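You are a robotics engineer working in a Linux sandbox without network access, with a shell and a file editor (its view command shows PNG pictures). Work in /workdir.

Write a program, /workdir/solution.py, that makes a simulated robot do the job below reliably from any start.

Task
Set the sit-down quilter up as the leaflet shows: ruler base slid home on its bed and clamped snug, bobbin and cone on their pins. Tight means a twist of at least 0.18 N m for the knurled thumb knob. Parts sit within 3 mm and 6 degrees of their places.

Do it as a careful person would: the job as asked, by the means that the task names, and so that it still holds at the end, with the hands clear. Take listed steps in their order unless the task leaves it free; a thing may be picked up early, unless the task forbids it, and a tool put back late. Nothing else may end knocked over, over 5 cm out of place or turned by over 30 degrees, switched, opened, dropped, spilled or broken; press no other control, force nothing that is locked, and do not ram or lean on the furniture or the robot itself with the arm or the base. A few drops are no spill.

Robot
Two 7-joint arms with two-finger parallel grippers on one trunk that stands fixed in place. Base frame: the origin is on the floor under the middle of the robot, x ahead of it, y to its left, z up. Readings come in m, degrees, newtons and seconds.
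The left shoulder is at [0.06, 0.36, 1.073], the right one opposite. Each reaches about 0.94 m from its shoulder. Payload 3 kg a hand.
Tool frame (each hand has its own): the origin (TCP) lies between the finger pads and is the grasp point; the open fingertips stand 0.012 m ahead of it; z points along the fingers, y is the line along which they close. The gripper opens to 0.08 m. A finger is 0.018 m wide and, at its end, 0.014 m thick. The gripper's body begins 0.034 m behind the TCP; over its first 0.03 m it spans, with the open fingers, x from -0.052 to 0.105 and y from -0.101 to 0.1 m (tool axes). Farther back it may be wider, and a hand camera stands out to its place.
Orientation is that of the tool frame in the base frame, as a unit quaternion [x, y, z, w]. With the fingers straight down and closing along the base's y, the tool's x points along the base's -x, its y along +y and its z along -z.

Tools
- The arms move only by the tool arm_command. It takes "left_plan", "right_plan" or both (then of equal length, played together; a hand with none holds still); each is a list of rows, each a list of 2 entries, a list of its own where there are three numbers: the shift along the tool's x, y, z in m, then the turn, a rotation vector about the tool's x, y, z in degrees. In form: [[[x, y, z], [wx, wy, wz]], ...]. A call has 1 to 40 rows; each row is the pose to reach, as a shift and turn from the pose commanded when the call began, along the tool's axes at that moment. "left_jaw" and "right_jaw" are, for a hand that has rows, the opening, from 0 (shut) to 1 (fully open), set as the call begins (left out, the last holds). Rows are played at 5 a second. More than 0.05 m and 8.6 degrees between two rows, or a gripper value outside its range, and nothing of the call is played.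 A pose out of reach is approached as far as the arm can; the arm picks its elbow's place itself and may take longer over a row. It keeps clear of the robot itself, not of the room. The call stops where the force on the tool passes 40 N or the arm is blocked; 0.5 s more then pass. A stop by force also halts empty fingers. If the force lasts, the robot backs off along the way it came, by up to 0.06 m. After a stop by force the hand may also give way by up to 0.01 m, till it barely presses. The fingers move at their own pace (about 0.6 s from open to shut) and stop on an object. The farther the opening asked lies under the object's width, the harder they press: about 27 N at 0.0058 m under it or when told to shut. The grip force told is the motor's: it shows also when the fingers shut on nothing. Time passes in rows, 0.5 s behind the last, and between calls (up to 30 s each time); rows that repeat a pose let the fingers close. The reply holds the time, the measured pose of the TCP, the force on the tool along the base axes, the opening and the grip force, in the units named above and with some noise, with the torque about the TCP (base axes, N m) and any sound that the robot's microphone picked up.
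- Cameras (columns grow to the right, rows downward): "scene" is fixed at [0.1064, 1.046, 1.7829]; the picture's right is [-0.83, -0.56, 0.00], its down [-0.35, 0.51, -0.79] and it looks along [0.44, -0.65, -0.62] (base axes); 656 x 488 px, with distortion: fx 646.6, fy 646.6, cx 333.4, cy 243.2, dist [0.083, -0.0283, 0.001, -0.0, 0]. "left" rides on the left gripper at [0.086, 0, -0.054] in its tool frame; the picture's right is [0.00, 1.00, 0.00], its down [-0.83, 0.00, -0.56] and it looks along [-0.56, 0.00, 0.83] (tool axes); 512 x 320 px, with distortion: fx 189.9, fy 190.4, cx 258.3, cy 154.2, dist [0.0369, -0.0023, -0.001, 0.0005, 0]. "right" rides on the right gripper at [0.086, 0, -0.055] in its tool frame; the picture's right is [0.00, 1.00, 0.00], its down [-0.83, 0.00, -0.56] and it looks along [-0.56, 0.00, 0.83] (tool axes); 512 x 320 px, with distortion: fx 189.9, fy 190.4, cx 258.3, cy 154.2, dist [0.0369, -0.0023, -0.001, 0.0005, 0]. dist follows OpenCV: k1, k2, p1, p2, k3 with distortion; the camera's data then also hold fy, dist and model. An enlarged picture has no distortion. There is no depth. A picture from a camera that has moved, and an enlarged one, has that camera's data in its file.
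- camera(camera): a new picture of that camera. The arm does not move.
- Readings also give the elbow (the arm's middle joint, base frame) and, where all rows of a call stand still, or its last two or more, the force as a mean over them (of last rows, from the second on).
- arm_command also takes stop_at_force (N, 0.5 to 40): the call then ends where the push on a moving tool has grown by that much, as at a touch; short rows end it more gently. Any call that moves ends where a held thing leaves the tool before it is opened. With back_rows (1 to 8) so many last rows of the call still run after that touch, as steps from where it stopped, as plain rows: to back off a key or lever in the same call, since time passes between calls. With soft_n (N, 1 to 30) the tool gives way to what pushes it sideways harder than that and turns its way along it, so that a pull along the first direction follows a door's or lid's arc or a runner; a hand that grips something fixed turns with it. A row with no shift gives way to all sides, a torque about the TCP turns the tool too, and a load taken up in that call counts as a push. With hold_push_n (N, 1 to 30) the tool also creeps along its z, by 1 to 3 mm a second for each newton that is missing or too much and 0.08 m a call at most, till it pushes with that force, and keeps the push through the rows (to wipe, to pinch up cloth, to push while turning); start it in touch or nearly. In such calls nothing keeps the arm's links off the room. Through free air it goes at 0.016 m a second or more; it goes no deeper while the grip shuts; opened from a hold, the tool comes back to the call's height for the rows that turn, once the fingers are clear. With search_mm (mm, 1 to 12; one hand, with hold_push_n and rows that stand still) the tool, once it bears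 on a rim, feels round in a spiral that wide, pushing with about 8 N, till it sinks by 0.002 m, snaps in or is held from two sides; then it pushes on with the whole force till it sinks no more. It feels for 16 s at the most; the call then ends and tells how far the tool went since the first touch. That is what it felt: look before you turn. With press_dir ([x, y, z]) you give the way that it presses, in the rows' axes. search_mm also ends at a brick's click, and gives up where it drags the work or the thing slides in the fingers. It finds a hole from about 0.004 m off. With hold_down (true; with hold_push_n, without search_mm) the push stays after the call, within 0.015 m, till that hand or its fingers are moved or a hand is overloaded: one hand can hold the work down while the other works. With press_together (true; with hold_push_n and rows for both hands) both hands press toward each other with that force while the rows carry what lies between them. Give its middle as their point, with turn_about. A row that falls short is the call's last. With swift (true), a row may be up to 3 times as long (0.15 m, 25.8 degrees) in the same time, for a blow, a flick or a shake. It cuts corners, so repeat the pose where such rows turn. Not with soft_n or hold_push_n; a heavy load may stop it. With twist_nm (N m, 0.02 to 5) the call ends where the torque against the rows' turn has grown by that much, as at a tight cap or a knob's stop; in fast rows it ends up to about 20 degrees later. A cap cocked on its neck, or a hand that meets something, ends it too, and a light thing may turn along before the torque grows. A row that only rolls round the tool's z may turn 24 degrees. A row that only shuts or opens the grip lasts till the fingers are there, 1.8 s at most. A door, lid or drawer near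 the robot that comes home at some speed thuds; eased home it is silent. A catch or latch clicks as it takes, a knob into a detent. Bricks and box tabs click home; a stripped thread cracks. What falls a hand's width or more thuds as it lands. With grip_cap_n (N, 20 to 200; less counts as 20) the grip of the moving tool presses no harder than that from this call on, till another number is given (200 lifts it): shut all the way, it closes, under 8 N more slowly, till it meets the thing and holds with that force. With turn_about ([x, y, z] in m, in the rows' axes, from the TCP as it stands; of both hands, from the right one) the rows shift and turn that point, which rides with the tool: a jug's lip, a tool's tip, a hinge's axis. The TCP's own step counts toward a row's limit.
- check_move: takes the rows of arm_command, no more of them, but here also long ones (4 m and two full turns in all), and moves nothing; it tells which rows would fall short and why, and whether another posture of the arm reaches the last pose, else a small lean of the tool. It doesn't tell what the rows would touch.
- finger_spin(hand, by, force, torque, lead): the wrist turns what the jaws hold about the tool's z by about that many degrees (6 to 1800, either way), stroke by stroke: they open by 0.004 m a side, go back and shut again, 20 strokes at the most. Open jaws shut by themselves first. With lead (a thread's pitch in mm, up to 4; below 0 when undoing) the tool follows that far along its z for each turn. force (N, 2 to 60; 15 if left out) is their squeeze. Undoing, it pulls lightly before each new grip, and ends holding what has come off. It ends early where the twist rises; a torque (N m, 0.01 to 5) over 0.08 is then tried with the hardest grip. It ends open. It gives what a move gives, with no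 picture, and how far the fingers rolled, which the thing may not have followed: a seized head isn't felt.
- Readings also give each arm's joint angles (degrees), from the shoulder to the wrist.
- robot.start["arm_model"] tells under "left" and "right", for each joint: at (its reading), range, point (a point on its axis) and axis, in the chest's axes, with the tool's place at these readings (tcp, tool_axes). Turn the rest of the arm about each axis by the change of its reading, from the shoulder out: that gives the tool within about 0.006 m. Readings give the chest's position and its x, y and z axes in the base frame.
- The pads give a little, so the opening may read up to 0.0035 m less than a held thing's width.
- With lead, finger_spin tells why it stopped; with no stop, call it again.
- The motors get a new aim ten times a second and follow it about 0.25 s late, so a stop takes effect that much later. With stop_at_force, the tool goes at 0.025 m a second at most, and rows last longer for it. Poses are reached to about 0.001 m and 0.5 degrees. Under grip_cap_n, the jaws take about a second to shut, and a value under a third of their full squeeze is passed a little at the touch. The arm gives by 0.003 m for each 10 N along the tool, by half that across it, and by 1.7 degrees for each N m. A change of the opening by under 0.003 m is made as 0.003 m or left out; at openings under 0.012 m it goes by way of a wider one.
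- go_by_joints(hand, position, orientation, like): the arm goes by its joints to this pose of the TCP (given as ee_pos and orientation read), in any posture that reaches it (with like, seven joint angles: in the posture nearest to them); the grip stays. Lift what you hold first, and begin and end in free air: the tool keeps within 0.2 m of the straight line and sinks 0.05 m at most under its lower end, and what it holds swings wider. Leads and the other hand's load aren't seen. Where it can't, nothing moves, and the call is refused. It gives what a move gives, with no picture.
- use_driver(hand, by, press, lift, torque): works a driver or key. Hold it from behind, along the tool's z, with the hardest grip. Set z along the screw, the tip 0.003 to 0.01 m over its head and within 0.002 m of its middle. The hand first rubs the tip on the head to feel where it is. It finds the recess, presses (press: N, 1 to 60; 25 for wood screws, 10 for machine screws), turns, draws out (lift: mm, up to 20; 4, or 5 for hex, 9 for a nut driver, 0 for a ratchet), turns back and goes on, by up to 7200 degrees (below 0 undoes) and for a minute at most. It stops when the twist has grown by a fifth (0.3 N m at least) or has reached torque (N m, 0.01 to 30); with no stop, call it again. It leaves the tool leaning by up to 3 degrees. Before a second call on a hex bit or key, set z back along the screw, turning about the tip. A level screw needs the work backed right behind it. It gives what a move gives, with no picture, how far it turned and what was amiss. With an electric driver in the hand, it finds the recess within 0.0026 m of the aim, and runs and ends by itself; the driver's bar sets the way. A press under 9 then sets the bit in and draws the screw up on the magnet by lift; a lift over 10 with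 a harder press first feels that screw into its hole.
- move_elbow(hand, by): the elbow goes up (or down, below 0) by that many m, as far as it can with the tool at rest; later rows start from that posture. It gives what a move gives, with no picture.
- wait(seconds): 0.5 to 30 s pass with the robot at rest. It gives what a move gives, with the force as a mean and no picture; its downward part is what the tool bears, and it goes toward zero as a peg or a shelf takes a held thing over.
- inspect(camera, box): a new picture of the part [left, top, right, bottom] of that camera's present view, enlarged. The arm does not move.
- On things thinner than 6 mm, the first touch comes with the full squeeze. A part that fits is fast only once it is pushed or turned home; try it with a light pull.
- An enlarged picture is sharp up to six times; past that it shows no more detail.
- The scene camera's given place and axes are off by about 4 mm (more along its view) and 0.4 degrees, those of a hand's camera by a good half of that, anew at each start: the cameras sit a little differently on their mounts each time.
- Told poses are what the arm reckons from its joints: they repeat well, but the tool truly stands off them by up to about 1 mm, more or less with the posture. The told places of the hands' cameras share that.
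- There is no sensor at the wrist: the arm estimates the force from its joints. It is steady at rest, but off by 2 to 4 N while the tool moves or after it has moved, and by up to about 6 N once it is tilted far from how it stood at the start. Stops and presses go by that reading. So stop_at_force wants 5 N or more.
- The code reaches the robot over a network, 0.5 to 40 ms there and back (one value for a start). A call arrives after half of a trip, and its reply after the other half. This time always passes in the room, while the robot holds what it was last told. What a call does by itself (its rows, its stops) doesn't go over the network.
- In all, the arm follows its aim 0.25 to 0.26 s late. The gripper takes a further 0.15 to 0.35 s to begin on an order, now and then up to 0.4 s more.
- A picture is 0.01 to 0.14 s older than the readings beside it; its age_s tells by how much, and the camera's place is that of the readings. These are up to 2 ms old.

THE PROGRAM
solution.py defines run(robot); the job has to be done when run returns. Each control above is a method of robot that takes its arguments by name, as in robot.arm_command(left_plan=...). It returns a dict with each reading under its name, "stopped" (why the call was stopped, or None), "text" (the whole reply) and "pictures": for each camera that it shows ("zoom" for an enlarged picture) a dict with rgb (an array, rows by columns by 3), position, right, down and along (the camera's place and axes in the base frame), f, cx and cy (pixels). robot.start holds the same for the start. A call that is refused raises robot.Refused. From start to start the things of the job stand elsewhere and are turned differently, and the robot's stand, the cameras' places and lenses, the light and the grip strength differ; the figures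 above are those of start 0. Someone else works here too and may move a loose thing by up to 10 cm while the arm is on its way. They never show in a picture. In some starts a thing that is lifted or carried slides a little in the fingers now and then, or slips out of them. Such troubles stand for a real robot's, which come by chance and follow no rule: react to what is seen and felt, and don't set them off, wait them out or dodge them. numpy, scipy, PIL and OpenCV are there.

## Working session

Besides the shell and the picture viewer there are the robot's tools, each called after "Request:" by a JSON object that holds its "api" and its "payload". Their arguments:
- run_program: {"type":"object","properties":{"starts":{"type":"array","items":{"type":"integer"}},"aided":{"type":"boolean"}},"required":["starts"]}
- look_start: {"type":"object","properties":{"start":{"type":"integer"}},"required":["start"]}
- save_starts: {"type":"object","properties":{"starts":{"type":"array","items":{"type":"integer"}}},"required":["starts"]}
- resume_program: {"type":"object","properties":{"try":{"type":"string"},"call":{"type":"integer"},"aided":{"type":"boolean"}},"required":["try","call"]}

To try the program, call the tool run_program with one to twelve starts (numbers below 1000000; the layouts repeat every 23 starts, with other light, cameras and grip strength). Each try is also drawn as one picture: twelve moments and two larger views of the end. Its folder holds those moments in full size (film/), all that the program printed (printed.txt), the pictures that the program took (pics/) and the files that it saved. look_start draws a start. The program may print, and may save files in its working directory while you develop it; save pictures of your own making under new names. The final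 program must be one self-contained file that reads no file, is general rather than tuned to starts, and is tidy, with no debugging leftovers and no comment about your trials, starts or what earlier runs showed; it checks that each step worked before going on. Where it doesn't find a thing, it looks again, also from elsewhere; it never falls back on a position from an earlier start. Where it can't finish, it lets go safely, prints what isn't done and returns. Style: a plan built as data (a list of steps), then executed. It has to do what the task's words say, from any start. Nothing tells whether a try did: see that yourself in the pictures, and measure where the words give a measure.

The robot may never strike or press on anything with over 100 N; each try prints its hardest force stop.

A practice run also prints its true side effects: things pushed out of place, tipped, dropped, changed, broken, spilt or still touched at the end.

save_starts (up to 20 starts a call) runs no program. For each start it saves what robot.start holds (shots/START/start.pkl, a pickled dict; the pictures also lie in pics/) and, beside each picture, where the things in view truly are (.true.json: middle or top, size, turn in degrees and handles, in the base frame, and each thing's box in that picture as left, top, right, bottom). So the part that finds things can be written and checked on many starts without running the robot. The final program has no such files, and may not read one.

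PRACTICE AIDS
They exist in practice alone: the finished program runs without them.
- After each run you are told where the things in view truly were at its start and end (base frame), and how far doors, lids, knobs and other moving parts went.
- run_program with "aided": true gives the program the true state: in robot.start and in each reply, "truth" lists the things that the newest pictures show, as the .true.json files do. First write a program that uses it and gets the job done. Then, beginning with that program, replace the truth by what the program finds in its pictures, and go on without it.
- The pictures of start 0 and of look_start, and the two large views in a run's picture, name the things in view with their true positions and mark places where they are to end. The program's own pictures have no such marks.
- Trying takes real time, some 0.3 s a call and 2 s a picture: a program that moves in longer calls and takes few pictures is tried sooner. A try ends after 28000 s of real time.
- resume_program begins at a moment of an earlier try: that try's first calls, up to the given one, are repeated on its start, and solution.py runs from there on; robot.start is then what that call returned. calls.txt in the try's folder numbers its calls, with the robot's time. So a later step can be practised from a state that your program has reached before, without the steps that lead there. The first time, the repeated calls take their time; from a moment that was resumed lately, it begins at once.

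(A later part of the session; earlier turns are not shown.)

```bash
cd /workdir/dev; sed -n 262,292p h_handle.py; cat c_vis.py
```

```text
    def shove_paths(self, part, takes, way, least):
        """Paths along a way that leave the hand the least room or more, as (rating, hand, opening, path)."""
        floor = underside(part, self.poses[part])
        for hand, opening, at in takes:
            for back in (-at[:3, 2], Z, unit(unit(way) + 0.3 * Z)):
                path = [moved(at, 0.06 * back + 0.008 * Z), moved(at, 0.008 * Z), at, moved(at, way),
                        moved(at, way + 0.005 * Z) @ shift(z=-0.04)]
                room = self.room.hand_room(along(along(path)), opening, (part.name,), floor).min()
                if room > least and self.room.hand_room(along(along(path[:2])), opening, (), floor).min() > least - 0.002:
                    rating = hand.posture_for(path)[0]
                    if rating > 0.15:
                        yield min(room / 0.012, rating), hand, opening, path

    def best_shove(self, part, least):
        """A hand, its opening and a path to draw or push a part along to where it is easily picked up, or None."""
        pose = self.poses[part]
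        for takes, way, end in self.shove_options(part):
            options = list(itertools.islice(self.shove_paths(part, takes, way, least), 8))
            self.note(part, end)
            helps = options and self.within_grasp(part, 6)
            self.note(part, pose)
            if helps:
                print("drag", part.name, [(o[1].side, o[2], round(float(o[0]), 2)) for o in [max(options, key=by_score)]], np.round(way, 2), least)  # dev
                return max(options, key=by_score)[1:]
        return None

    def shove(self, part):
        """Draws or pushes a part to where it is easily picked up; tells whether a hand could try."""
        found, planned = self.best_shove(part, 0.002) or self.best_shove(part, -0.001), self.poses[part]
        if not found:


# ---------------------------------------------------------------- shapes

class Block:
    """A box, or with corner = its half width a cylinder: for clearances and lines of sight."""

    def __init__(self, low, high, corner=0.0, pose=np.eye(4)):
        low, high = np.minimum(low, high), np.maximum(low, high)
        self.pose, self.half, self.corner = pose @ shift(*(low + high) / 2), (high - low) / 2, corner
        self.inverse, up = inv(self.pose), np.abs(self.pose[2, :3])
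        extent = up @ (self.half - (corner, corner, 0)) + corner * norm(up[:2])
        self.bottom, self.top = self.pose[2, 3] - extent, self.pose[2, 3] + extent
        self.bounds = self.pose[:3, 3] + np.outer((-1, 1), np.abs(self.pose[:3, :3]) @ self.half)

    def at(self, pose):
        return Block(-self.half, self.half, self.corner, pose @ self.pose)

    def distance(self, points):
        def outside(a, b):
            return np.sqrt(np.maximum(a, 0) ** 2 + np.maximum(b, 0) ** 2) + np.minimum(np.maximum(a, b), 0)

        x, y, z = np.abs(self.inverse[:3, :3] @ points.reshape(-1, 3).T + self.inverse[:3, 3:]) - self.half[:, None]
        return outside(outside(x + self.corner, y + self.corner) - self.corner, z).reshape(points.shape[:-1])

    def points(self):
        """Points that stand in for the block when it is moved past others."""
        counts = (self.half / 0.02).astype(int) + 2 + np.array([1, 1, 0]) * (self.corner > 0)
        points = np.array(list(itertools.product(*map(np.linspace, -self.half, self.half, counts))))
        if self.corner:
            points[:, :2] /= np.maximum(norm(points[:, :2], axis=1, keepdims=True) / self.corner, 1)
        return apply(self.pose, points)

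    def hides(self, eye, points):
        start = apply(self.inverse, eye)
        way = apply(self.inverse, points) - start + 1e-12
        a, b = (-self.half - start) / way, (self.half - start) / way
        enter, leave = np.minimum(a, b).max(-1), np.maximum(a, b).min(-1)
        return (np.minimum(leave, 1) - np.maximum(enter, 0)) * norm(way, axis=-1) > 0.0002


def post(radius, bottom, top, pose=np.eye(4)):
    return Block((-radius, -radius, bottom), (radius, radius, top), radius, pose)


def prism(corners, bottom, top):
    """A solid between two rings of points; the corners go counter-clockwise."""
    return np.array([[(x, y, z) for x, y in corners] for z in (bottom, top)])


def round_solid(radius, bottom, top, top_radius=None, at=(0, 0)):
    angles = np.linspace(0, 2 * np.pi, 48, endpoint=False)
    ring = np.c_[np.cos(angles), np.sin(angles)]
    return np.array([np.c_[ring * r + at, np.full(48, z)]
                     for r, z in ((radius, bottom), (top_radius or radius, top))])


def rounded(corners, radii):
    """The outline with its right-angled corners rounded off."""
    corners, outline = np.array(corners, float), []
    for i, radius in enumerate(np.broadcast_to(radii, len(corners))):
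        back, on = unit(corners[i - 1] - corners[i]), unit(corners[(i + 1) % len(corners)] - corners[i])
        angles = np.linspace(0, np.pi / 2, 7 if radius else 1)
        outline += [corners[i] + radius * (back * (1 - np.sin(a)) + on * (1 - np.cos(a))) for a in angles]
    return outline


def rectangle(x0, y0, x1, y1):
    return [(x0, y0), (x1, y0), (x1, y1), (x0, y1)]


# ---------------------------------------------------------------- pictures

class View:
    """An undistorted picture with the pose of its camera."""

    def __init__(self, picture, pose, hiders=()):
        self.rgb = np.asarray(picture["rgb"], np.float32)
        self.f, self.centre = picture["f"], vec(picture["cx"], picture["cy"])
        self.pose, self.eye, self.hiders = pose, pose[:3, 3], list(hiders)
        self.size = vec(*self.rgb.shape[1::-1])
        self.cache = {}

    def depth(self, points):
        return (points - self.eye) @ self.pose[:3, 2]

    def project(self, points):
        local = (points - self.eye) @ self.pose[:3, :3]
        return self.f * local[..., :2] / np.maximum(local[..., 2:], 1e-3) + self.centre

    def rays(self, pixels):
        flat = (np.asarray(pixels, float) - self.centre) / self.f
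        return np.concatenate([flat, np.ones(flat.shape[:-1] + (1,))], -1) @ self.pose[:3, :3].T

    def at_height(self, pixels, z):
        rays = self.rays(pixels)
        return self.eye + rays * (z - self.eye[2]) / np.minimum(rays[..., 2:], -1e-3)

    def shows(self, points, hiders=(), border=3):
        pixels = self.project(points)
        seen = np.all((pixels > border) & (pixels < self.size - 1 - border), -1)
        for block in self.hiders + list(hiders):
            seen &= ~block.hides(self.eye, points)
        return seen

    def layer(self, tint, blur):
        """The picture, or one tint of it, smoothed."""
        key = tint, round(max(blur, 0.7), 1)
        if key not in self.cache:
            smooth = cv2.GaussianBlur(busy(self.rgb) if tint is busy else self.rgb, (0, 0), key[1])
            self.cache[key] = smooth if tint in (None, busy) else tint(*np.moveaxis(smooth + 6, -1, 0))
        return self.cache[key]

    def sample(self, tint, blur, pixels):
        pixels = np.asarray(pixels, np.float32)
        return cv2.remap(self.layer(tint, blur), pixels[..., 0], pixels[..., 1], cv2.INTER_LINEAR,
                         borderMode=cv2.BORDER_REPLICATE)


def dark(r, g, b):
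    return -0.3 * np.log(r + g + b)


def bright(r, g, b):
    return -dark(r, g, b)


def busy(rgb):
    """Strong on a patch of fine detail, such as knurling; weak on shadows and on single edges."""
    down, right = np.gradient(np.log(rgb.sum(-1) + 18))
    slope = (right + 1j * down) / (np.hypot(right, down) + 0.015)
    detail = ndimage.gaussian_filter(np.abs(slope) ** 2, 4) - np.abs(ndimage.gaussian_filter(slope, 4))
    disc = cv2.getStructuringElement(cv2.MORPH_ELLIPSE, (11, 11))
    return cv2.morphologyEx(np.float32(detail / 4), cv2.MORPH_OPEN, disc)


def cream(r, g, b):
    return 4 * (1.6 * g - 0.6 * r - b) / (r + g + b) + 0.5 * bright(r, g, b)


def blue(r, g, b):
    return (b - r) / (r + g + b)


def unblue(r, g, b):
    return dark(r, g, b) - blue(r, g, b)


def yellow(r, g, b):
    return (3 * g - r - 2 * b) / (r + g + b) / 2


def brassy(r, g, b):
    return (r - b) / (r + g + b)


def brass(r, g, b):
    """Brassy, or white with glare."""
    return brassy(r, g, b) + np.clip((g - min(240, 1.1 * np.percentile(g, 75))) / 100, 0, 0.2)


def purple(r, g, b):
    return (r + b - 2 * g) / (r + g + b)


class Outline:
    """The silhouette of some solids. The tint is stronger within it; None is any contrast."""

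    def __init__(self, solids, tint, hiders=(), keep=None):
        self.solids, self.tint, self.hiders, self.keep = solids, tint, hiders, keep

    def edges(self, pose, view, spacing):
        """Points of the outline (the thing's frame) and its outward normals in the picture."""
        eye = apply(inv(pose), view.eye)
        mask = np.zeros(view.rgb.shape[:2], np.uint8)
        starts, ends = [], []
        for low, high in self.solids:
            low_next, high_next = np.roll(low, -1, 0), np.roll(high, -1, 0)
            up = np.cross(low, low_next).sum(0)
            side = np.sum(np.cross(low_next - low, high - low) * (eye - low), 1) > 0
            for a, b, contour in ((low, low_next, side != (up @ (eye - low[0]) < 0)),
                                  (high, high_next, side != (up @ (eye - high[0]) > 0)),
                                  (low, high, side != np.roll(side, 1))):
                starts.append(a[contour])
                ends.append(b[contour])
            for face in [low, high, *np.stack([low, low_next, high_next, high], 1)]:
                corners = np.clip(view.project(apply(pose, face)), -4000, 4000)
                cv2.fillPoly(mask, [np.round(corners * 8).astype(np.int32)], 1, shift=3)
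        points, normals = sample_lines(np.vstack(starts), np.vstack(ends), pose, view, spacing)
        pixels = view.project(apply(pose, points))
        ahead, behind = (ndimage.map_coordinates(mask, (pixels + way * normals).T[::-1], order=0).astype(int)
                         for way in (2, -2))
        keep = (ahead != behind) & (self.keep(points) if self.keep else True)
        return points[keep], (normals * (behind - ahead)[:, None])[keep]


class Faces:
    """A plate's two faces; the outline is that of the one that is turned to the camera."""

    def __init__(self, lower, upper):
        self.lower, self.upper, self.tint, self.hiders = lower, upper, lower.tint, lower.hiders

    def edges(self, pose, view, spacing):
        return (self.upper if apply(inv(pose), view.eye)[2] > 0 else self.lower).edges(pose, view, spacing)


class Lines:
    """Straight edges, each as its two ends and a direction that leads away from the tint."""

    def __init__(self, lines, tint, hiders=()):
        self.lines, self.tint, self.hiders = np.array(lines, float), tint, hiders

    def edges(self, pose, view, spacing):
        found = []
        for start, end, outward in self.lines:
            points, normals = sample_lines(start[None], end[None], pose, view, spacing)
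            away = view.project(apply(pose, points + 1e-4 * outward)) - view.project(apply(pose, points))
            found.append((points, normals * np.sign(np.sum(away * normals, 1))[:, None]))
        return tuple(np.vstack(part) for part in zip(*found))


def sample_lines(starts, ends, pose, view, spacing):
    way = view.project(apply(pose, ends)) - view.project(apply(pose, starts)) + 1e-9
    total = np.r_[0, np.cumsum(np.minimum(norm(way, axis=1), 1500))]
    along = np.interp(np.arange(spacing / 2, total[-1], spacing), total, np.arange(len(total)))
    line = along.astype(int)
    points = starts[line] + (ends - starts)[line] * (along - line)[:, None]
    return points, unit(way[line])[:, ::-1] * (1, -1)


def visible_edges(feature, pose, view, spacing, hiders):
    points, normals = feature.edges(pose, view, spacing)
    seen = view.shows(apply(pose, points), [block.at(pose) for block in feature.hiders] + list(hiders))
    return points[seen], normals[seen]


def find_edges(view, tint, pixels, normals, reach):
    """For each point, how far along its normal an edge lies (pixels), and how clear it is (0 to 1)."""
    step = max(reach / 8, 0.5)
    offsets = np.arange(-round(reach / step) - 2, round(reach / step) + 3) * step
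    across = normals[:, None, ::-1] * (1, -1) * max(1.5, step)
    line = pixels[:, None] + offsets[:, None] * normals[:, None]
    colour = sum(view.sample(None, step, line + k * across) for k in (-1, 0, 1)) / 3
    contrast = norm(colour[:, 2:] - colour[:, :-2], axis=-1) / (colour[:, 1:-1].mean(-1) + 40) / 4
    slope = contrast
    if tint is not None:
        strength = sum(view.sample(tint, step, line + k * across) for k in (-1, 0, 1)) / 3
        slope = np.maximum(strength[:, :-2] - strength[:, 2:], 0)
    peak = (slope[:, 1:-1] >= slope[:, :-2]) & (slope[:, 1:-1] >= slope[:, 2:])
    best = np.argmax(peak * slope[:, 1:-1] * np.exp(-0.7 * (offsets[2:-2] / reach) ** 2), 1) + 1
    rows = np.arange(len(pixels))
    clear = np.clip(peak[rows, best - 1] * slope[rows, best] / (0.02 * min(step, 1)), 0, 1)
    if step <= 0.5:
        near = np.clip(best[:, None] + np.arange(-2, 3), 1, slope.shape[1] - 2)
        best, slope = near[rows, np.argmax(contrast[rows[:, None], near], 1)], contrast
    before, at, after = (slope[rows, best + k] for k in (-1, 0, 1))
    fraction = np.clip(0.5 * (after - before) / np.maximum(2 * at - before - after, 1e-9), -0.5, 0.5)
    return offsets[best + 1] + fraction * step, clear


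def fit(features, pose, views, freedom, reach=0.004, hiders=(), about=None):
    """Refines a pose on the edges in the views.

    freedom is how far it may be off: three lengths and three angles, along and about the axes of a frame
    (upright at the pose if none is given). Returns the pose and the share of its outline that is borne out.
    """
    prior = 1 / np.maximum(np.r_[freedom[:3], np.radians(freedom[3:])], 1e-7) ** 2
    first = carrier = shift(*pose[:3, 3]) if about is None else about
    seat, share = inv(first) @ pose, 0.0
    for scale in (1, 1, 0.6, 0.35, 0.2, 0, 0):
        slopes, errors, weights, widths = [], [], [], []
        for view, feature in itertools.product(views, features):
            points, normals = visible_edges(feature, pose, view, 4, hiders)
            if not len(points):
                continue
            world = apply(pose, points)
            width = max(2.5, scale * reach * view.f / np.median(view.depth(world)))
            pixels = view.project(world)
            error, clear = find_edges(view, feature.tint, pixels, normals, width)
            local = np.c_[normals, -np.sum(normals * (pixels - view.centre), 1) / view.f]
            pull = (local * view.f / view.depth(world)[:, None]) @ view.pose[:3, :3].T @ carrier[:3, :3]
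            slopes.append(np.c_[pull, np.cross(apply(seat, points), pull)])
            errors.append(error)
            weights.append(clear)
            widths.append(np.full(len(error), width))
        if sum(map(len, errors)) < 12:
            return first @ seat, 0.0
        slopes, errors, weights, widths = map(np.concatenate, (slopes, errors, weights, widths))
        off = np.r_[apply(inv(first), carrier[:3, 3]), np.radians(rotation_to(first, carrier))]
        change = np.zeros(6)
        for tolerance in (1.0, 0.5, 0.3, 0.25):
            weight = weights / (1 + ((errors - slopes @ change) / (tolerance * widths)) ** 2) ** 2 / widths ** 2
            change = np.linalg.solve(slopes.T * weight @ slopes + np.diag(prior),
                                     slopes.T @ (weight * errors) - prior * off)
        carrier = carrier @ shift(*change[:3]) @ turn(change[3:], np.degrees(1))
        pose = carrier @ seat
        share = np.mean(weights * (np.abs(errors - slopes @ change) < 1.3))
    return pose, share


def level(length, height=0.0, yaw=0.0, lean=0.0):
    """The freedom of a thing that stands on something."""
    return vec(length, length, height, lean, lean, yaw)


def scan(features, views, rests, offsets, width, hiders=()):
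    """The best of the rest poses shifted by any of the offsets, as (score, pose)."""
    best = 0.0, rests[0]
    for rest in rests:
        total, count = np.zeros(len(offsets)), 0
        for view, feature in itertools.product(views, features):
            span = (0.005 if feature.tint is busy else width) * view.f / norm(rests[0][:3, 3] - view.eye)
            points, normals = feature.edges(rest, view, 1.5 * span)
            world = apply(rest, points)
            seen = np.ones(len(points), bool)
            for block in [block.at(rest) for block in feature.hiders] + list(hiders):
                seen &= ~block.hides(view.eye, world)
            if not seen.any():
                continue
            pixels = view.project(world[seen] + offsets[:, None])
            inner, outer = (view.sample(feature.tint, span / 2, pixels + way * normals[seen])
                            for way in (-span, span))
            step = norm(inner - outer, axis=-1) / 600 if feature.tint is None else inner - outer
            inside = np.all((pixels > 0) & (pixels < view.size), -1)
            total, count = total + (np.tanh(step / 0.06) * inside).sum(1), count + seen.sum()
        if count and total.max() / count > best[0]:
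            best = total.max() / count, moved(rest, offsets[total.argmax()])
    return best


def pinpoint(features, pose, views, hiders):
    """Like fit, for a small and shiny thing that may be some millimetres off in any direction."""
    starts = [scan(features, views, [pose], grid((-0.007, 0.007, 0.0006), (-0.008, 0.008, 0.0006), (z, z + 0.001, 0.0005)),
                   0.0005, hiders)[1] for z in np.arange(-0.0058, 0.005, 0.0015)]
    fits = [fit(features, start, views, level(0.001, 0.001, 0.2), 0.001, [block.at(start @ inv(pose)) for block in hiders])
            for start in starts]
    return max(fits, key=lambda found: found[1])


def grid(*ranges):
    """All combinations of (first, last, step) along x, y and z."""
    return np.array(list(itertools.product(*(np.arange(a, b + 1e-9, step) for a, b, step in ranges))))


def camera_pose(picture):
    return frame(Rotation.from_matrix(np.c_[picture["right"], picture["down"], picture["along"]]).as_matrix(),
                 picture["position"])
```

```bash
cd /workdir/dev; cat e_move.py; cat g.py; cat x0.py
```

```text
# ---------------------------------------------------------------- moving

NOMINAL_MOUNT = aimed((0.0856, 0, -0.0547), vec(-0.5624, 0, 0.8269), Y)
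PADS = Lines([line for s in (-1, 1) for line in (
    [(0.0087, s * 0.04932, -0.0041), (0.0087, s * 0.04932, 0.0059), (0, s, 0)],
    [(0.006, s * 0.04782, -0.0059), (-0.008, s * 0.04782, -0.0059), (0, s, 0)],
    [(0.0077, s * 0.041, 0.0103), (0.0077, s * 0.0475, 0.0103), (0, 0, 1)],
    [(-0.0089, s * 0.042, -0.0052), (-0.0089, s * 0.0475, -0.0052), (0, 0, -1)])], dark)
CAMERA = Block((0.02, -0.022, -0.1), (0.112, 0.022, -0.04))
WIDE_OPEN = 0.08
TURNINGS = (0, 1), (0, 0), (1, 1)  # a carried thing turns all along its way, at the start or at the end


class Trouble(Exception):
    """A step did not work out."""


class Room:
    """The blocks that the arms must keep clear of, by the name of their thing."""

    def __init__(self):
        self.things = {"stand": [Block((-0.3, -0.6, 0), (0.21, 0.6, TABLE))]
                       + [post(0.09, TABLE, 0.9, shift(0.05, y)) for y in (-0.36, 0.36)],
                       "table": [Block((0.45, -2, TABLE - 0.04), (1.3, 2, TABLE))]}
        self.table_front, self.detours = None, []

    def blocks(self, skip=(), above=0.0):
        return [block for name, blocks in self.things.items() if name not in skip
                for block in blocks if block.top > above]

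    def clearance(self, centres, radii, skip=(), above=0.0):
        """The least distance of balls (..., k, 3) from the things."""
        least, blocks, columns = np.ones(centres.shape[:-1]), self.blocks(skip, above), centres.reshape(-1, 3).T.copy()
        low, high = np.reshape([block.bounds for block in blocks], (-1, 2, 3)).transpose(1, 0, 2)
        gaps = norm(np.maximum(np.maximum(low - columns.max(1), columns.min(1) - high), 0), axis=1)
        for block in itertools.compress(blocks, gaps < np.max(radii) + 0.05):
            least = np.minimum(least, block.distance(centres))
        return (least - radii).min(-1)

    def hand_room(self, poses, opening, skip=(), floor=0.0, near=()):
        """A hand's clearance; its fingers may come close to a floor of the given height and to the things named near."""
        balls = hand_balls(opening)
        body, fingers = balls[balls[:, 2] < -0.03], balls[balls[:, 2] >= -0.03]
        least = np.minimum(self.clearance(placed(poses, body), body[:, 3], skip),
                           self.clearance(placed(poses, fingers), fingers[:, 3], skip + near, floor + 0.001))
        corners = np.array([(x, y, 0.012) for x in (-0.009, 0.009) for y in (-opening / 2 - 0.014, opening / 2 + 0.014)])
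        return np.where(placed(poses, corners)[..., 2].min(-1) > floor, least, -1)

    def ways(self, a, b, opening, load, skip):
        """A few clear ways for a hand with a load, as (cost, poses). Low and short ones come first."""
        def room(poses):
            return np.minimum(self.hand_room(poses, opening, skip), self.clearance(placed(poses, load), 0, skip))

        def clear(poses):
            return np.all(room(poses) >= needed(np.array(poses)[:, :3, 3]))

        needed, count = allowance([a[:3, 3], b[:3, 3]], room([a, b]), 0.1, 0.013), 0
        starts = [a] + [a @ shift(z=-back) for back in (0.04, 0.08) if a[2, 2] > -0.9]
        queue, shapes = [], {}
        for back, start in enumerate(starts):
            tracks = [np.array([start[:3, 3], *detour, b[:3, 3]]) * (1, 1, 0)
                      for detour in [[]] + self.detours + [detour[::-1] for detour in self.detours]]
            lengths = [norm(np.diff(track, axis=0), axis=1).sum() for track in tracks]
            for (track, length), turning, long_way in itertools.product(zip(tracks, lengths), TURNINGS, (False, True)):
                if length < lengths[0] + 0.45:
                    cost = 0.7 * length + 0.1 * (turning != (0, 1)) + 0.3 * long_way + 0.25 * back
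                    queue.append((cost, 0.0, len(queue), start, (track, turning, long_way)))
        heapq.heapify(queue)
        while queue and count < 5:
            cost, rise, number, start, style = heapq.heappop(queue)
            if not rise:
                shapes[number] = np.array(swept(start, b, *style))
            across = shift(z=min(start[2, 3], b[2, 3]) + rise) @ shapes[number]
            more = 0.015 + 0.2 * rise
            if clear(across[::3]):
                way = [a, start][start is a:] + [*between(start, across[0], 0.06, 90)[:-1], *across,
                                                 *between(across[-1], b, 0.06, 90)]
                if clear(along(way)):
                    yield cost, way
                    count, more = count + 1, more + 0.05
            if rise + more < 0.35:
                heapq.heappush(queue, (cost + 4 * more, rise + more, number, start, style))

    def supports(self, spot, skip, within):
        """The heights of the low, flat tops under a spot or within a distance of it."""
        return sorted({round(block.top, 4) for block in self.blocks(skip, TABLE - 0.001)
                       if block.top < TABLE + 0.02 and block.distance(vec(*spot[:2], block.top - 0.003)) < within})


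def allowance(ends, rooms, growth, ample):
    """The clearance that is asked for on a way: ample, but near its ends little more than there is at them."""
    return lambda places: np.minimum(ample, (0.85 * rooms - 0.002 + growth * norm(places[:, None] - ends, axis=-1)).min(1))


def along(path):
    """The poses of a path, and two more between each pair of them."""
    return [path[0]] + [moved(a @ turn(rotation_to(a, b), k), k * (b[:3, 3] - a[:3, 3]))
                        for a, b in zip(path, path[1:]) for k in (1 / 3, 2 / 3, 1)]


def placed(poses, balls):
    """The centres (..., k, 3) of balls that ride on each of the poses."""
    poses = np.asarray(poses)
    return balls[:, :3] @ np.swapaxes(poses[..., :3, :3], -1, -2) + poses[..., None, :3, 3]


class Hand:
    """One arm with its gripper and camera."""

    def __init__(self, robot, side, room, readings):
        self.robot, self.side, self.room, self.readings = robot, side, room, readings
        self.kin = Kinematics(robot.start, side)
        self.lens = robot.start["pictures"][side]
        self.mount = NOMINAL_MOUNT
        self.bias = (camera_pose(self.lens) @ inv(NOMINAL_MOUNT))[:3, 3] - self.pose[:3, 3]
        self.aim = self.pose
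        self.part, self.seat, self.width, self.trail = None, None, None, []
        self.other = None
        self.random = np.random.default_rng(0)

    # Readings

    def read(self, name):
        return np.array(self.readings[f"{self.side}_{name}"], float)

    @property
    def pose(self):
        return frame(Rotation.from_quat(self.read("orientation")).as_matrix(), self.read("ee_pos"))

    @property
    def joints(self):
        return self.read("joint angles")

    @property
    def gap(self):
        return float(self.read("finger_gap"))

    @property
    def load(self):
        """The pose of the part that the hand holds."""
        return self.pose @ self.seat

    @property
    def holding(self):
        return self.part is not None and self.gap > self.width - 0.004

    def call(self, control, **arguments):
        try:
            reply = getattr(self.robot, control)(**arguments)
        except self.robot.Refused as refusal:
            raise Trouble(f"{control} was refused: {refusal}") from refusal
        self.readings.update(reply)
        return reply

    # Looking

    def look(self, point, radius):
        """An enlarged view of the surroundings of a point."""
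        local = apply(inv(self.pose @ self.mount), point)
        middle = self.lens["f"] * local[:2] / max(local[2], 0.02) + (self.lens["cx"], self.lens["cy"])
        size = vec(*self.lens["rgb"].shape[1::-1])
        half = np.clip(self.lens["f"] * radius / max(local[2], 0.02) / size[1], 1 / 12, 0.499) * size
        middle = np.clip(middle, half, size - 1 - half)
        return self.picture(np.r_[middle - half, middle + half])

    def picture(self, box):
        picture = self.call("inspect", camera=self.side, box=[int(round(edge)) for edge in box])["pictures"]["zoom"]
        tool = moved(camera_pose(picture) @ inv(NOMINAL_MOUNT), -self.bias)
        view = View(picture, tool @ self.mount, [block.at(tool) for block in self.finger_blocks()])
        view.tool = tool
        return view

    def panorama(self):
        """The camera's whole view, and the two halves of what lies ahead of the fingers."""
        wide, high = self.lens["rgb"].shape[1::-1]
        return [self.picture(vec(*box) * (wide, high, wide, high))
                for box in ((0, 0, 0.998, 0.997), (0.06, 0.06, 0.56, 0.56), (0.45, 0.06, 0.95, 0.56))]

    def finger_blocks(self):
        y = self.gap / 2
        return [Block((-0.05, -0.102, -0.1), (0.021, 0.102, -0.033))] + [
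            Block((-wide, s * (y + inner), back), (wide, s * (y + outer), front))
            for s in (-1, 1) for wide, inner, outer, back, front in
            ((0.0098, -0.001, 0.0155, -0.008, 0.0115), (0.0112, 0.005, 0.027, -0.035, -0.006))]

    def calibrate(self):
        """Finds how the camera sits on its mount, from the open fingers' pads."""
        views = [self.look(apply(self.pose, (0, s * 0.046, 0.001)), 0.018) for s in (-1, 1)]
        tool = views[0].tool
        _, seen = scan([PADS], views, [tool], grid(*[(-0.0078, 0.0078, 0.0006)] * 3), 0.0005)
        about_camera = Lines([[*apply(inv(NOMINAL_MOUNT), line[:2]), line[2] @ NOMINAL_MOUNT[:3, :3]]
                              for line in PADS.lines], dark)
        for view in views:
            view.hiders = []
        seen, share = fit([about_camera], seen @ NOMINAL_MOUNT, views, level(0.002, 0.002, 0.1, 0.1), 0.0008)
        if share > 0.6:
            self.mount = NOMINAL_MOUNT @ inv(seen) @ tool @ NOMINAL_MOUNT
        return share > 0.6

    # Straight moves

    def send(self, poses, opening=None, **options):
        """Plays poses as rows; tells why the call was stopped, if it was."""
        options[f"{self.side}_plan"] = [[apply(inv(self.aim), pose[:3, 3]).tolist(), rotation_to(self.aim, pose).tolist()]
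                                        for pose in poses]
        if opening is not None:
            options[f"{self.side}_jaw"] = float(np.clip(opening / WIDE_OPEN, 0, 1))
        stopped = self.call("arm_command", **options)["stopped"]
        distance, degrees = apart(self.pose, poses[-1])
        followed = not stopped and distance < 0.004 and degrees < 2 and not {"hold_push_n", "soft_n"} & set(options)
        self.aim = poses[-1] if followed else self.pose
        return stopped

    def slide(self, *goals, step=0.03, degrees=7.0, rest=2, opening=None, **options):
        """Goes straight through the goals; tells why it stopped short, if it did."""
        poses = [pose for a, b in zip((self.aim,) + goals, goals) for pose in between(a, b, step, degrees)]
        poses += poses[-1:] * rest
        for first in range(0, len(poses), 40):
            stopped = self.send(poses[first:first + 40], opening if first == 0 else None, **options)
            if stopped:
                return stopped
        return None

    def go(self, *goals, **options):
        """Goes straight through free air to the last goal."""
        stopped = self.slide(*goals, **options)
        if stopped or apart(self.pose, goals[-1])[0] > 0.006:
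            raise Trouble(f"the {self.side} hand did not get through ({stopped or 'out of reach'})")

    def settle(self, goal):
        """Takes out what is left between the tool and the goal."""
        for _ in range(3):
            miss = goal[:3, 3] - self.pose[:3, 3]
            if norm(miss) < 0.0006:
                break
            self.send([moved(self.aim, 0.6 * miss)] * 3)
        self.aim = goal

    def fingers(self, opening):
        self.send([self.aim] * 6, opening)

    # Planning

    def body(self, joints):
        """Balls of the arm and a few round the hand, as centres and radii."""
        tool = self.kin.tool(joints)
        rough = np.array([(0, -0.06, -0.06, 0.06), (0, 0.06, -0.06, 0.06), (0.07, 0, -0.06, 0.04), (0, 0, -0.13, 0.06)])
        return np.concatenate([self.kin.balls(joints), placed(tool, rough)], 1), np.r_[ARM_BALLS[:, 4], rough[:, 3]]

    def arm_room(self, joints, with_other=True):
        """The clearance of the links from the room, of the hand from its shoulder, and between the arms."""
        centres, radii = self.body(joints)
        least = self.room.clearance(centres[:, 3:len(ARM_BALLS)], radii[3:len(ARM_BALLS)])
        own = norm(centres[:, 9:, None] - np.concatenate(
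            [centres[:, :2], np.tile(self.kin.shoulder[:3, 3], (len(centres), 1, 1))], 1)[:, None], axis=-1)
        least = np.minimum(least, (own - radii[9:, None] - 0.09).min((1, 2)))
        if with_other:
            others, other_radii = self.other.body(self.other.joints)
            gaps = norm(centres[:, :, None] - others[0], axis=-1) - radii[:, None] - other_radii
            least = np.minimum(least, gaps.min((1, 2)) - 0.03)
        return least

    def rate(self, starts, path, with_other=False):
        """How well (1 is ample, 0 is not at all) the path can be followed from each starting posture."""
        poses = [path[0]] + [pose for a, b in zip(path, path[1:]) for pose in between(a, b, 0.03, 8)]
        passed = self.kin.follow(starts, poses)
        flat = passed.reshape(-1, 7)
        good = np.minimum(self.kin.margin(flat) / 15, self.arm_room(flat, with_other) / 0.03)
        good = good.reshape(passed.shape[:2]).min(1)
        jump = np.abs(np.diff(passed, axis=1, prepend=passed[:, :1])).max((1, 2))
        missed = norm(self.kin.tool(passed[:, -1])[:, :3, 3] - path[-1][:3, 3], axis=1) > 0.002
        return np.where(missed, -1, np.minimum(np.minimum(good, 2 - jump / 15), 1))

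    def posture_for(self, path, with_other=False):
        """The best starting posture for a path, as (rating, joints)."""
        starts = self.kin.solutions(path[0], 4.0)
        if len(starts):
            starts = starts[self.arm_room(starts, with_other) > 0]
        if not len(starts):
            return -1.0, None
        rating = self.rate(starts, path, with_other)
        best = np.argmax(rating - norm(starts - self.joints, axis=1) / 1200)
        return rating[best], starts[best]

    def best_pose(self, options):
        """Of some (pose, cost), the one that leaves most room to hand and arm, or None."""
        rooms = self.room.hand_room([pose for pose, _ in options], WIDE_OPEN)
        costs = [cost + apart(self.pose, pose)[1] / 1500 for pose, cost in options]
        bounds = np.minimum(rooms / 0.04, 1) - costs - (rooms < 0.012)
        best = 0.2, None
        for index in np.argsort(-bounds)[:24]:
            if bounds[index] > best[0] + 0.05:
                value = min(bounds[index], self.posture_for([options[index][0]], True)[0] - costs[index])
                best = max(best, (value, options[index][0]), key=by_score)
        return best[1]

    def free(self, a, b, needed):
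        """Whether the straight way in joint space keeps the needed clearance."""
        joints = np.linspace(a, b, int(np.abs(b - a).max() / 3) + 2)
        return all(np.all(self.transit_room(some) >= needed(some)) for some in (joints[[len(joints) // 2]], joints[::5], joints))

    def transit_room(self, joints):
        tool = self.kin.tool(joints)
        least = np.minimum(self.arm_room(joints), self.room.hand_room(tool, self.gap))
        if self.part:
            load = placed(tool @ self.seat, self.part.corners)
            least = np.minimum(least, self.room.clearance(load, 0))
            x, _, z = load.mean(-2).T
            least = np.min([least, x - self.room.table_front + 0.04, TABLE + 0.5 - z], 0)
        return least

    def raised(self, joints, needed):
        """Postures (with how far they lead) that draw the tool back and up, clear of everything."""
        pose, found = self.kin.tool(joints)[0], [(0.0, joints)]
        for back, up in itertools.product((0 * X, -0.07 * pose[:3, 2], -0.06 * X, -0.14 * X), (0.02, 0.08, 0.15, 0.25, 0.35)):
            lifted = self.kin.follow(joints, between(pose, moved(pose, back + up * Z), 0.05, 8))[0, -1]
            if self.kin.margin(lifted)[0] > 3 and self.free(joints, lifted, needed):
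                found.append((norm(back) + up, lifted))
        return found

    def route(self, goal):
        """Postures that lead clear of everything to the goal posture: directly, or up, across and down."""
        start = self.joints
        for growth, ample in ((0.0004, 0.03), (0.0001, 0.015)):
            needed = allowance([start, goal], self.transit_room(np.array([start, goal])), growth, ample)
            if self.free(start, goal, needed):
                return [start, goal]
            exits = [self.raised(end, needed) for end in (start, goal)]
            for (_, a), (_, b) in sorted(itertools.product(*exits), key=lambda pair: pair[0][0] ** 2 + pair[1][0] ** 2)[:150]:
                if self.free(a, b, needed):
                    return [start, a, b, goal]
            way = self.roundabout([[[end, joints] for _, joints in found] for end, found in zip((start, goal), exits)], needed)
            if way:
                return way
        raise Trouble(f"the {self.side} arm finds no clear way")

    def roundabout(self, trees, needed):
        """A clear way between the roots of two trees of postures, grown at random toward each other, or None."""
        start, goal = (tree[0][0] for tree in trees)
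        for turn_number in range(1000):
            spread = 25 + turn_number / 4
            target = np.clip(start + self.random.random() * (goal - start) + spread * self.random.normal(size=7),
                             self.kin.low + 8, self.kin.high - 8)
            grown, facing = trees[turn_number % 2], trees[1 - turn_number % 2]
            branch = min(grown, key=lambda way: norm(way[-1] - target))
            target = branch[-1] + (target - branch[-1]) * min(1, 45 / norm(target - branch[-1]))
            if not self.free(branch[-1], target, needed):
                continue
            grown.append(branch + [target])
            meeting = min(facing, key=lambda way: norm(way[-1] - target))
            if self.free(target, meeting[-1], needed):
                way = (grown[-1] + meeting[::-1])[::1 if turn_number % 2 == 0 else -1]
                short = [way.pop(0)]
                while way:
                    last = next((i for i in range(len(way) - 1, 0, -1) if self.free(short[-1], way[i], needed)), 0)
                    short.append(way[last])
                    way = way[last + 1:]
                return short
        return None

    def hop(self, joints):
        pose = self.kin.tool(joints)[0]
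        self.trail += [self.joints, joints]
        stopped = self.call("go_by_joints", hand=self.side, position=pose[:3, 3].tolist(),
                            orientation=Rotation.from_matrix(pose[:3, :3]).as_quat().tolist(),
                            like=joints.tolist())["stopped"]
        self.aim = pose if not stopped and apart(self.pose, pose)[0] < 0.004 else self.pose
        if stopped:
            raise Trouble(f"the {self.side} arm was stopped on its way ({stopped})")

    def swing(self, goal):
        """Goes by the joints to a posture, in hops that are short enough to keep to the checked way."""
        way = self.route(goal)
        for a, b in zip(way, way[1:]):
            for joints in np.linspace(a, b, int(np.ceil(np.abs(b - a).max() / 40)) + 1)[1:]:
                self.hop(joints)

    def postures_along(self, way, then, before=None):
        """Postures that keep the tool on a way and can then follow a path, or None.

        They begin at the present posture or, to plan ahead, at any from which the path before can be followed.
        """
        def toll(good, weight):
            return weight * (1 - good) ** 2 + 1000 * (good < 0.12)

        ways, costs = self.joints[None, None], np.zeros(1)
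        if before:
            starts = self.kin.solutions(before[0], 4.0)
            if not len(starts):
                return None
            ways = np.stack([starts, self.kin.follow(starts, along(before))[:, -1]], 1)
            costs = toll(self.rate(starts, before), 40)
        for pose in way:
            joints = self.kin.solutions(pose, 2.5)
            if not len(joints) or costs.min() > 1000:
                return None
            good = np.minimum(np.minimum(self.kin.margin(joints) / 15, self.arm_room(joints, not before) / 0.03), 1)
            steps = norm(joints[:, None] - ways[:, -1], axis=-1)
            totals = costs + (steps / 30) ** 3 + 1000 * (steps > 75)
            ways = np.concatenate([ways[totals.argmin(1)], joints[:, None]], 1)
            costs = totals.min(1) + toll(good, 10)
        costs += toll(self.rate(ways[:, -1], then), 40)
        return ways[costs.argmin()] if costs.min() < 1000 else None

    def hop_along(self, postures):
        """Goes through the postures; a hop that would sag is split in two."""
        for joints in postures:
            middle = (self.joints + joints) / 2
            a, sagging, b = self.kin.tool([self.joints, middle, joints])
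            straight = frame(sagging[:3, :3], (a[:3, 3] + b[:3, 3]) / 2)
            if straight[2, 3] - sagging[2, 3] > 0.005:
                self.hop(self.kin.follow(middle, [straight])[0, -1])
            if np.abs(joints - self.joints).max() > 1:
                self.hop(joints)

    def carry(self, path):
        """Brings what the hand holds to the start of a path, low over the table if the arm can."""
        for _, way in self.room.ways(self.aim, path[0], self.gap, apply(self.seat, self.part.corners), ()):
            postures = self.postures_along(way[1:], path)
            if postures is not None:
                self.hop_along(postures)
                return self.go(path[0])
        return self.travel(path)

    def just_ahead(self, path, rating, least=0.0):
        """Whether a short, straight move leads to the path, in a posture that follows it well enough."""
        distance, degrees = apart(self.pose, path[0])
        if distance > 0.2 or degrees > 30:
            return False
        passed = self.kin.follow(self.joints, between(self.pose, path[0], 0.02, 6))[0]
        room = self.transit_room(np.vstack([self.joints, passed]))
        return (room.min() >= min(0.03, 0.85 * min(room[0], max(room[-1], least)) - 0.002)
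                and self.rate(self.joints, [self.pose] + path, True)[0] >= rating)

    def travel(self, path, opening=None, posture=None):
        """Brings the tool to the start of a path, in the given posture or in one that can follow all of it."""
        if opening is not None and opening < self.gap - 0.005:
            self.fingers(opening)
        if posture is None:
            rating, posture = self.posture_for(path, True)
            if rating <= 0:
                raise Trouble(f"the {self.side} arm cannot reach")
            if self.just_ahead(path, min(0.7, rating - 0.1)):
                posture = None
        if posture is not None:
            self.swing(posture)
        self.go(path[0], opening=opening)
import os,sys,glob,json
exec(''.join(open(f).read() for f in sorted(glob.glob('/workdir/dev/[a-z]_*.py'))))
import devlib as D, lib0
from scipy.optimize import least_squares
G=globals()
DM=shift(0.00063,-0.00029,0.00205)@turn(vec(0.16,0.322,-0.048),1)
def V4(run,i,dm=DM):
    f=glob.glob('/workdir/runs/%03d_start0/pics/%03d_*.png'%(run,i))[0][:-4]
    p=lib0.load(f); return View(p,camera_pose(p)@dm)
def VL(L,i,dm=DM):
    p=L[i][2]['pictures']['zoom']; return View(p,camera_pose(p)@dm)
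def tri(obs):
    M=np.zeros((3,3)); b=np.zeros(3)
    for v,u in obs:
        d=unit(v.rays(u)); Q=np.eye(3)-np.outer(d,d); M+=Q; b+=Q@v.eye
    return np.linalg.solve(M,b)
def wire(view,solids,pose,im=None,k=1,col=(255,0,0)):
    im=cv2.resize(view.rgb.astype(np.uint8),None,fx=k,fy=k,interpolation=cv2.INTER_CUBIC) if im is None else im
    for s in solids:
        u=np.clip((view.project(apply(pose,s))+.5)*k-.5,-3000,3000)
        for ring in u: cv2.polylines(im,[np.round(ring*8).astype(np.int32)],True,col,1,cv2.LINE_AA,3)
        if len(s[0])<=8:
            for a,b in zip(*u): cv2.line(im,tuple(np.round(a*8).astype(int)),tuple(np.round(b*8).astype(int)),col,1,cv2.LINE_AA,3)
    return im
from scipy.spatial import cKDTree
def bundle(make,p0,views,reaches=(8,5,3,2.5,2.5),fixed=(),sig=3):
    names=[k for k in p0 if k not in fixed]; p=dict(p0)
    for reach in reaches:
        obs=[]
        F,pose=make(p)
        for vi,v in enumerate(views):
            for fi,f in enumerate(F):
                pts,n=visible_edges(f,pose,v,4,())
                if len(pts)<3: continue
                u=v.project(apply(pose,pts)); e,c=find_edges(v,f.tint,u,n,reach); obs.append((vi,fi,u,n,e,c))
        def off(q):
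            F,pose=make(q); out=[]
            for vi,fi,u,n,e,c in obs:
                pts,m=F[fi].edges(pose,views[vi],1); w=views[vi].project(apply(pose,pts))
                j=cKDTree(np.c_[w,m*10]).query(np.c_[u,n*10])[1]; out.append(np.sum((w[j]-u)*m[j],1))
            return np.concatenate(out)
        o0=off(p); J=np.array([np.clip((off({**p,k:p[k]+0.1})-o0)/0.1,-15,15) for k in names]).T
        e=np.concatenate([o[4] for o in obs]); c=np.concatenate([o[5] for o in obs]); d=np.zeros(len(names))
        for tol in (1,.5,.3,.25,.25):
            w=c/(1+((e-J@d)/(tol*reach))**2)**2/reach**2
            H=J.T*w@J+np.eye(len(names))/sig**2
            d=np.linalg.solve(H,J.T@(w*e)-np.array([p[k]-p0[k] for k in names])/sig**2)
        for k,x in zip(names,d): p[k]+=x
    print('share',np.mean(c*(abs(e-J@d)<1.3)).round(2),' '.join(f'{k}={p[k]:.2f}±{s:.2f}' for k,s in zip(names,np.sqrt(np.diag(inv(H))))))
    return p
def along_x(s): return s[...,[2,0,1]]
def along_y(s): return s[...,[1,2,0]]
def mm(*a): return np.array(a,float)/1000
def dots(views,F,pose,cols=3,k=1,name='a',hiders=()):
    ims=[]
    for v in views:
        im=cv2.resize(v.rgb.astype(np.uint8),None,fx=k,fy=k,interpolation=cv2.INTER_CUBIC)
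        for f in F:
            p,n=visible_edges(f,pose,v,5/k,hiders)
            for u in (v.project(apply(pose,p))+.5)*k-.5: cv2.circle(im,tuple(np.round(u*8).astype(int)),6,(255,0,0),-1,cv2.LINE_AA,3)
        ims.append(im)
    D.show(ims,cols,name)
import pickle,types
def fake(s):
    S=pickle.load(open('/workdir/dev/survey.pkl','rb'))[s]
    rb=types.SimpleNamespace(start=pickle.load(open(f'/workdir/shots/{s}/start.pkl','rb')))
    room=Room(); rd=dict(rb.start); L=Hand(rb,'left',room,rd); R=Hand(rb,'right',room,rd); L.other=R; R.other=L
    M=on_plane(*S['M'][:2,3],TABLE,yaw_of(S['M']))
    room.things['table']=[b.at(M) for b in (TABLE_TOP,TABLE_FRAME,*REGULATOR)]
    room.things['machine']=[b.at(M) for b in MACHINE_BLOCKS+PINS]
    return S,M,room,L,R
exec(open('/workdir/dev/x0.py').read())
def revive(path,cls=None):
    d=glob.glob('/workdir/runs/'+path.split('/')[0]+'_*')[0]; L=D.readlog(d)
    S=pickle.load(open(d+'/'+path.split('/')[1]+'.pkl','rb'))
    return L,lambda n:restore(types.SimpleNamespace(start=state_at(L,n)),cls or Job,d.split('/')[-1]+'/'+path.split('/')[1])
def state_at(L,n):
    s={}
    for _,_,r in L[:n+1]: s.update(r)
    return s
def view_at(J,L,n):
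    h=getattr(J,L[n][1]['camera']); old=dict(h.readings); h.readings.update(state_at(L,n))
    h.call=lambda *a,**k:L[n][2]; v=h.picture([0,0,1,1]); del h.call; h.readings.update(old); return v
import pickle
def viewpose(point,az,el,dist,roll=0):
    d=turn(Z,az)[:3,:3]@vec(np.cos(np.radians(el)),0,-np.sin(np.radians(el)))
    return aimed(point-dist*d,d,turn(Z,az)[:3,:3]@Y)@turn(Z,roll)@inv(NOMINAL_MOUNT)
def up(P,h): return moved(P,h*Z)
def scenezoom(J,point,r):
    p=J.left.robot.start['pictures']['scene']; d=point-p['position']
    u=p['cx']+p['f']*(d@p['right'])/(d@p['along']); v=p['cy']+p['f']*(d@p['down'])/(d@p['along']); w=p['f']*r/(d@p['along'])
    J.left.call('inspect',camera='scene',box=[int(max(0,u-1.34*w)),int(max(0,v-w)),int(min(655,u+1.34*w)),int(min(487,v+w))])
def save(J,name='state'):
    r=J.left.robot
    extra={k:v for k,v in J.__dict__.items() if k not in('room','hands','left','right','poses','views','ratings','doubted','barred')}
    pickle.dump(dict(start=r.start,room={k:[(b.half,b.corner,b.pose) for b in v] for k,v in J.room.things.items()},front=J.room.table_front,extra=extra,poses={p.name:P for p,P in J.poses.items()},
        hands=[dict(mount=h.mount,aim=h.aim,seat=h.seat,trail=h.trail[-40:],width=h.width,part=h.part and h.part.name) for h in J.hands]),open(name+'.pkl','wb'))
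    print('SAVED',name,'at call',r.n)
def restore(robot,cls,path):
    S=pickle.load(open(f'/workdir/runs/{path}.pkl','rb')); now=dict(robot.start); robot.start=S['start']
    J=cls(robot); J.left.readings.update(now); J.room.things={k:[Block(-h,h,c,p) for h,c,p in v] for k,v in S['room'].items()}; J.room.table_front=S['front']; J.__dict__.update(S['extra'])
    names={p.name:p for p in LOOSE+[BOARD]}
    J.poses={names[k]:v for k,v in S['poses'].items()}
    for h,d in zip(J.hands,S['hands']): h.__dict__.update(d); h.part=names.get(d['part'])
    return J
def roll_of(J,hand,tag):
    B=J.poses[BASE]; P=J.on_stud(JAW,B,0.039); hid=[b.at(B) for b in PLATE_BLOCKS]
    v=hand.look(JAW.centre(P),0.06); s=P
    for k in range(2): s,sh=fit(JAW.features,s,[v],level(0.004,0.003,3,8),0.005,hid)
    print('ROLL',tag,round(sh,2),(s[:3,3]-P[:3,3])*1000,rotation_to(P,s))
```

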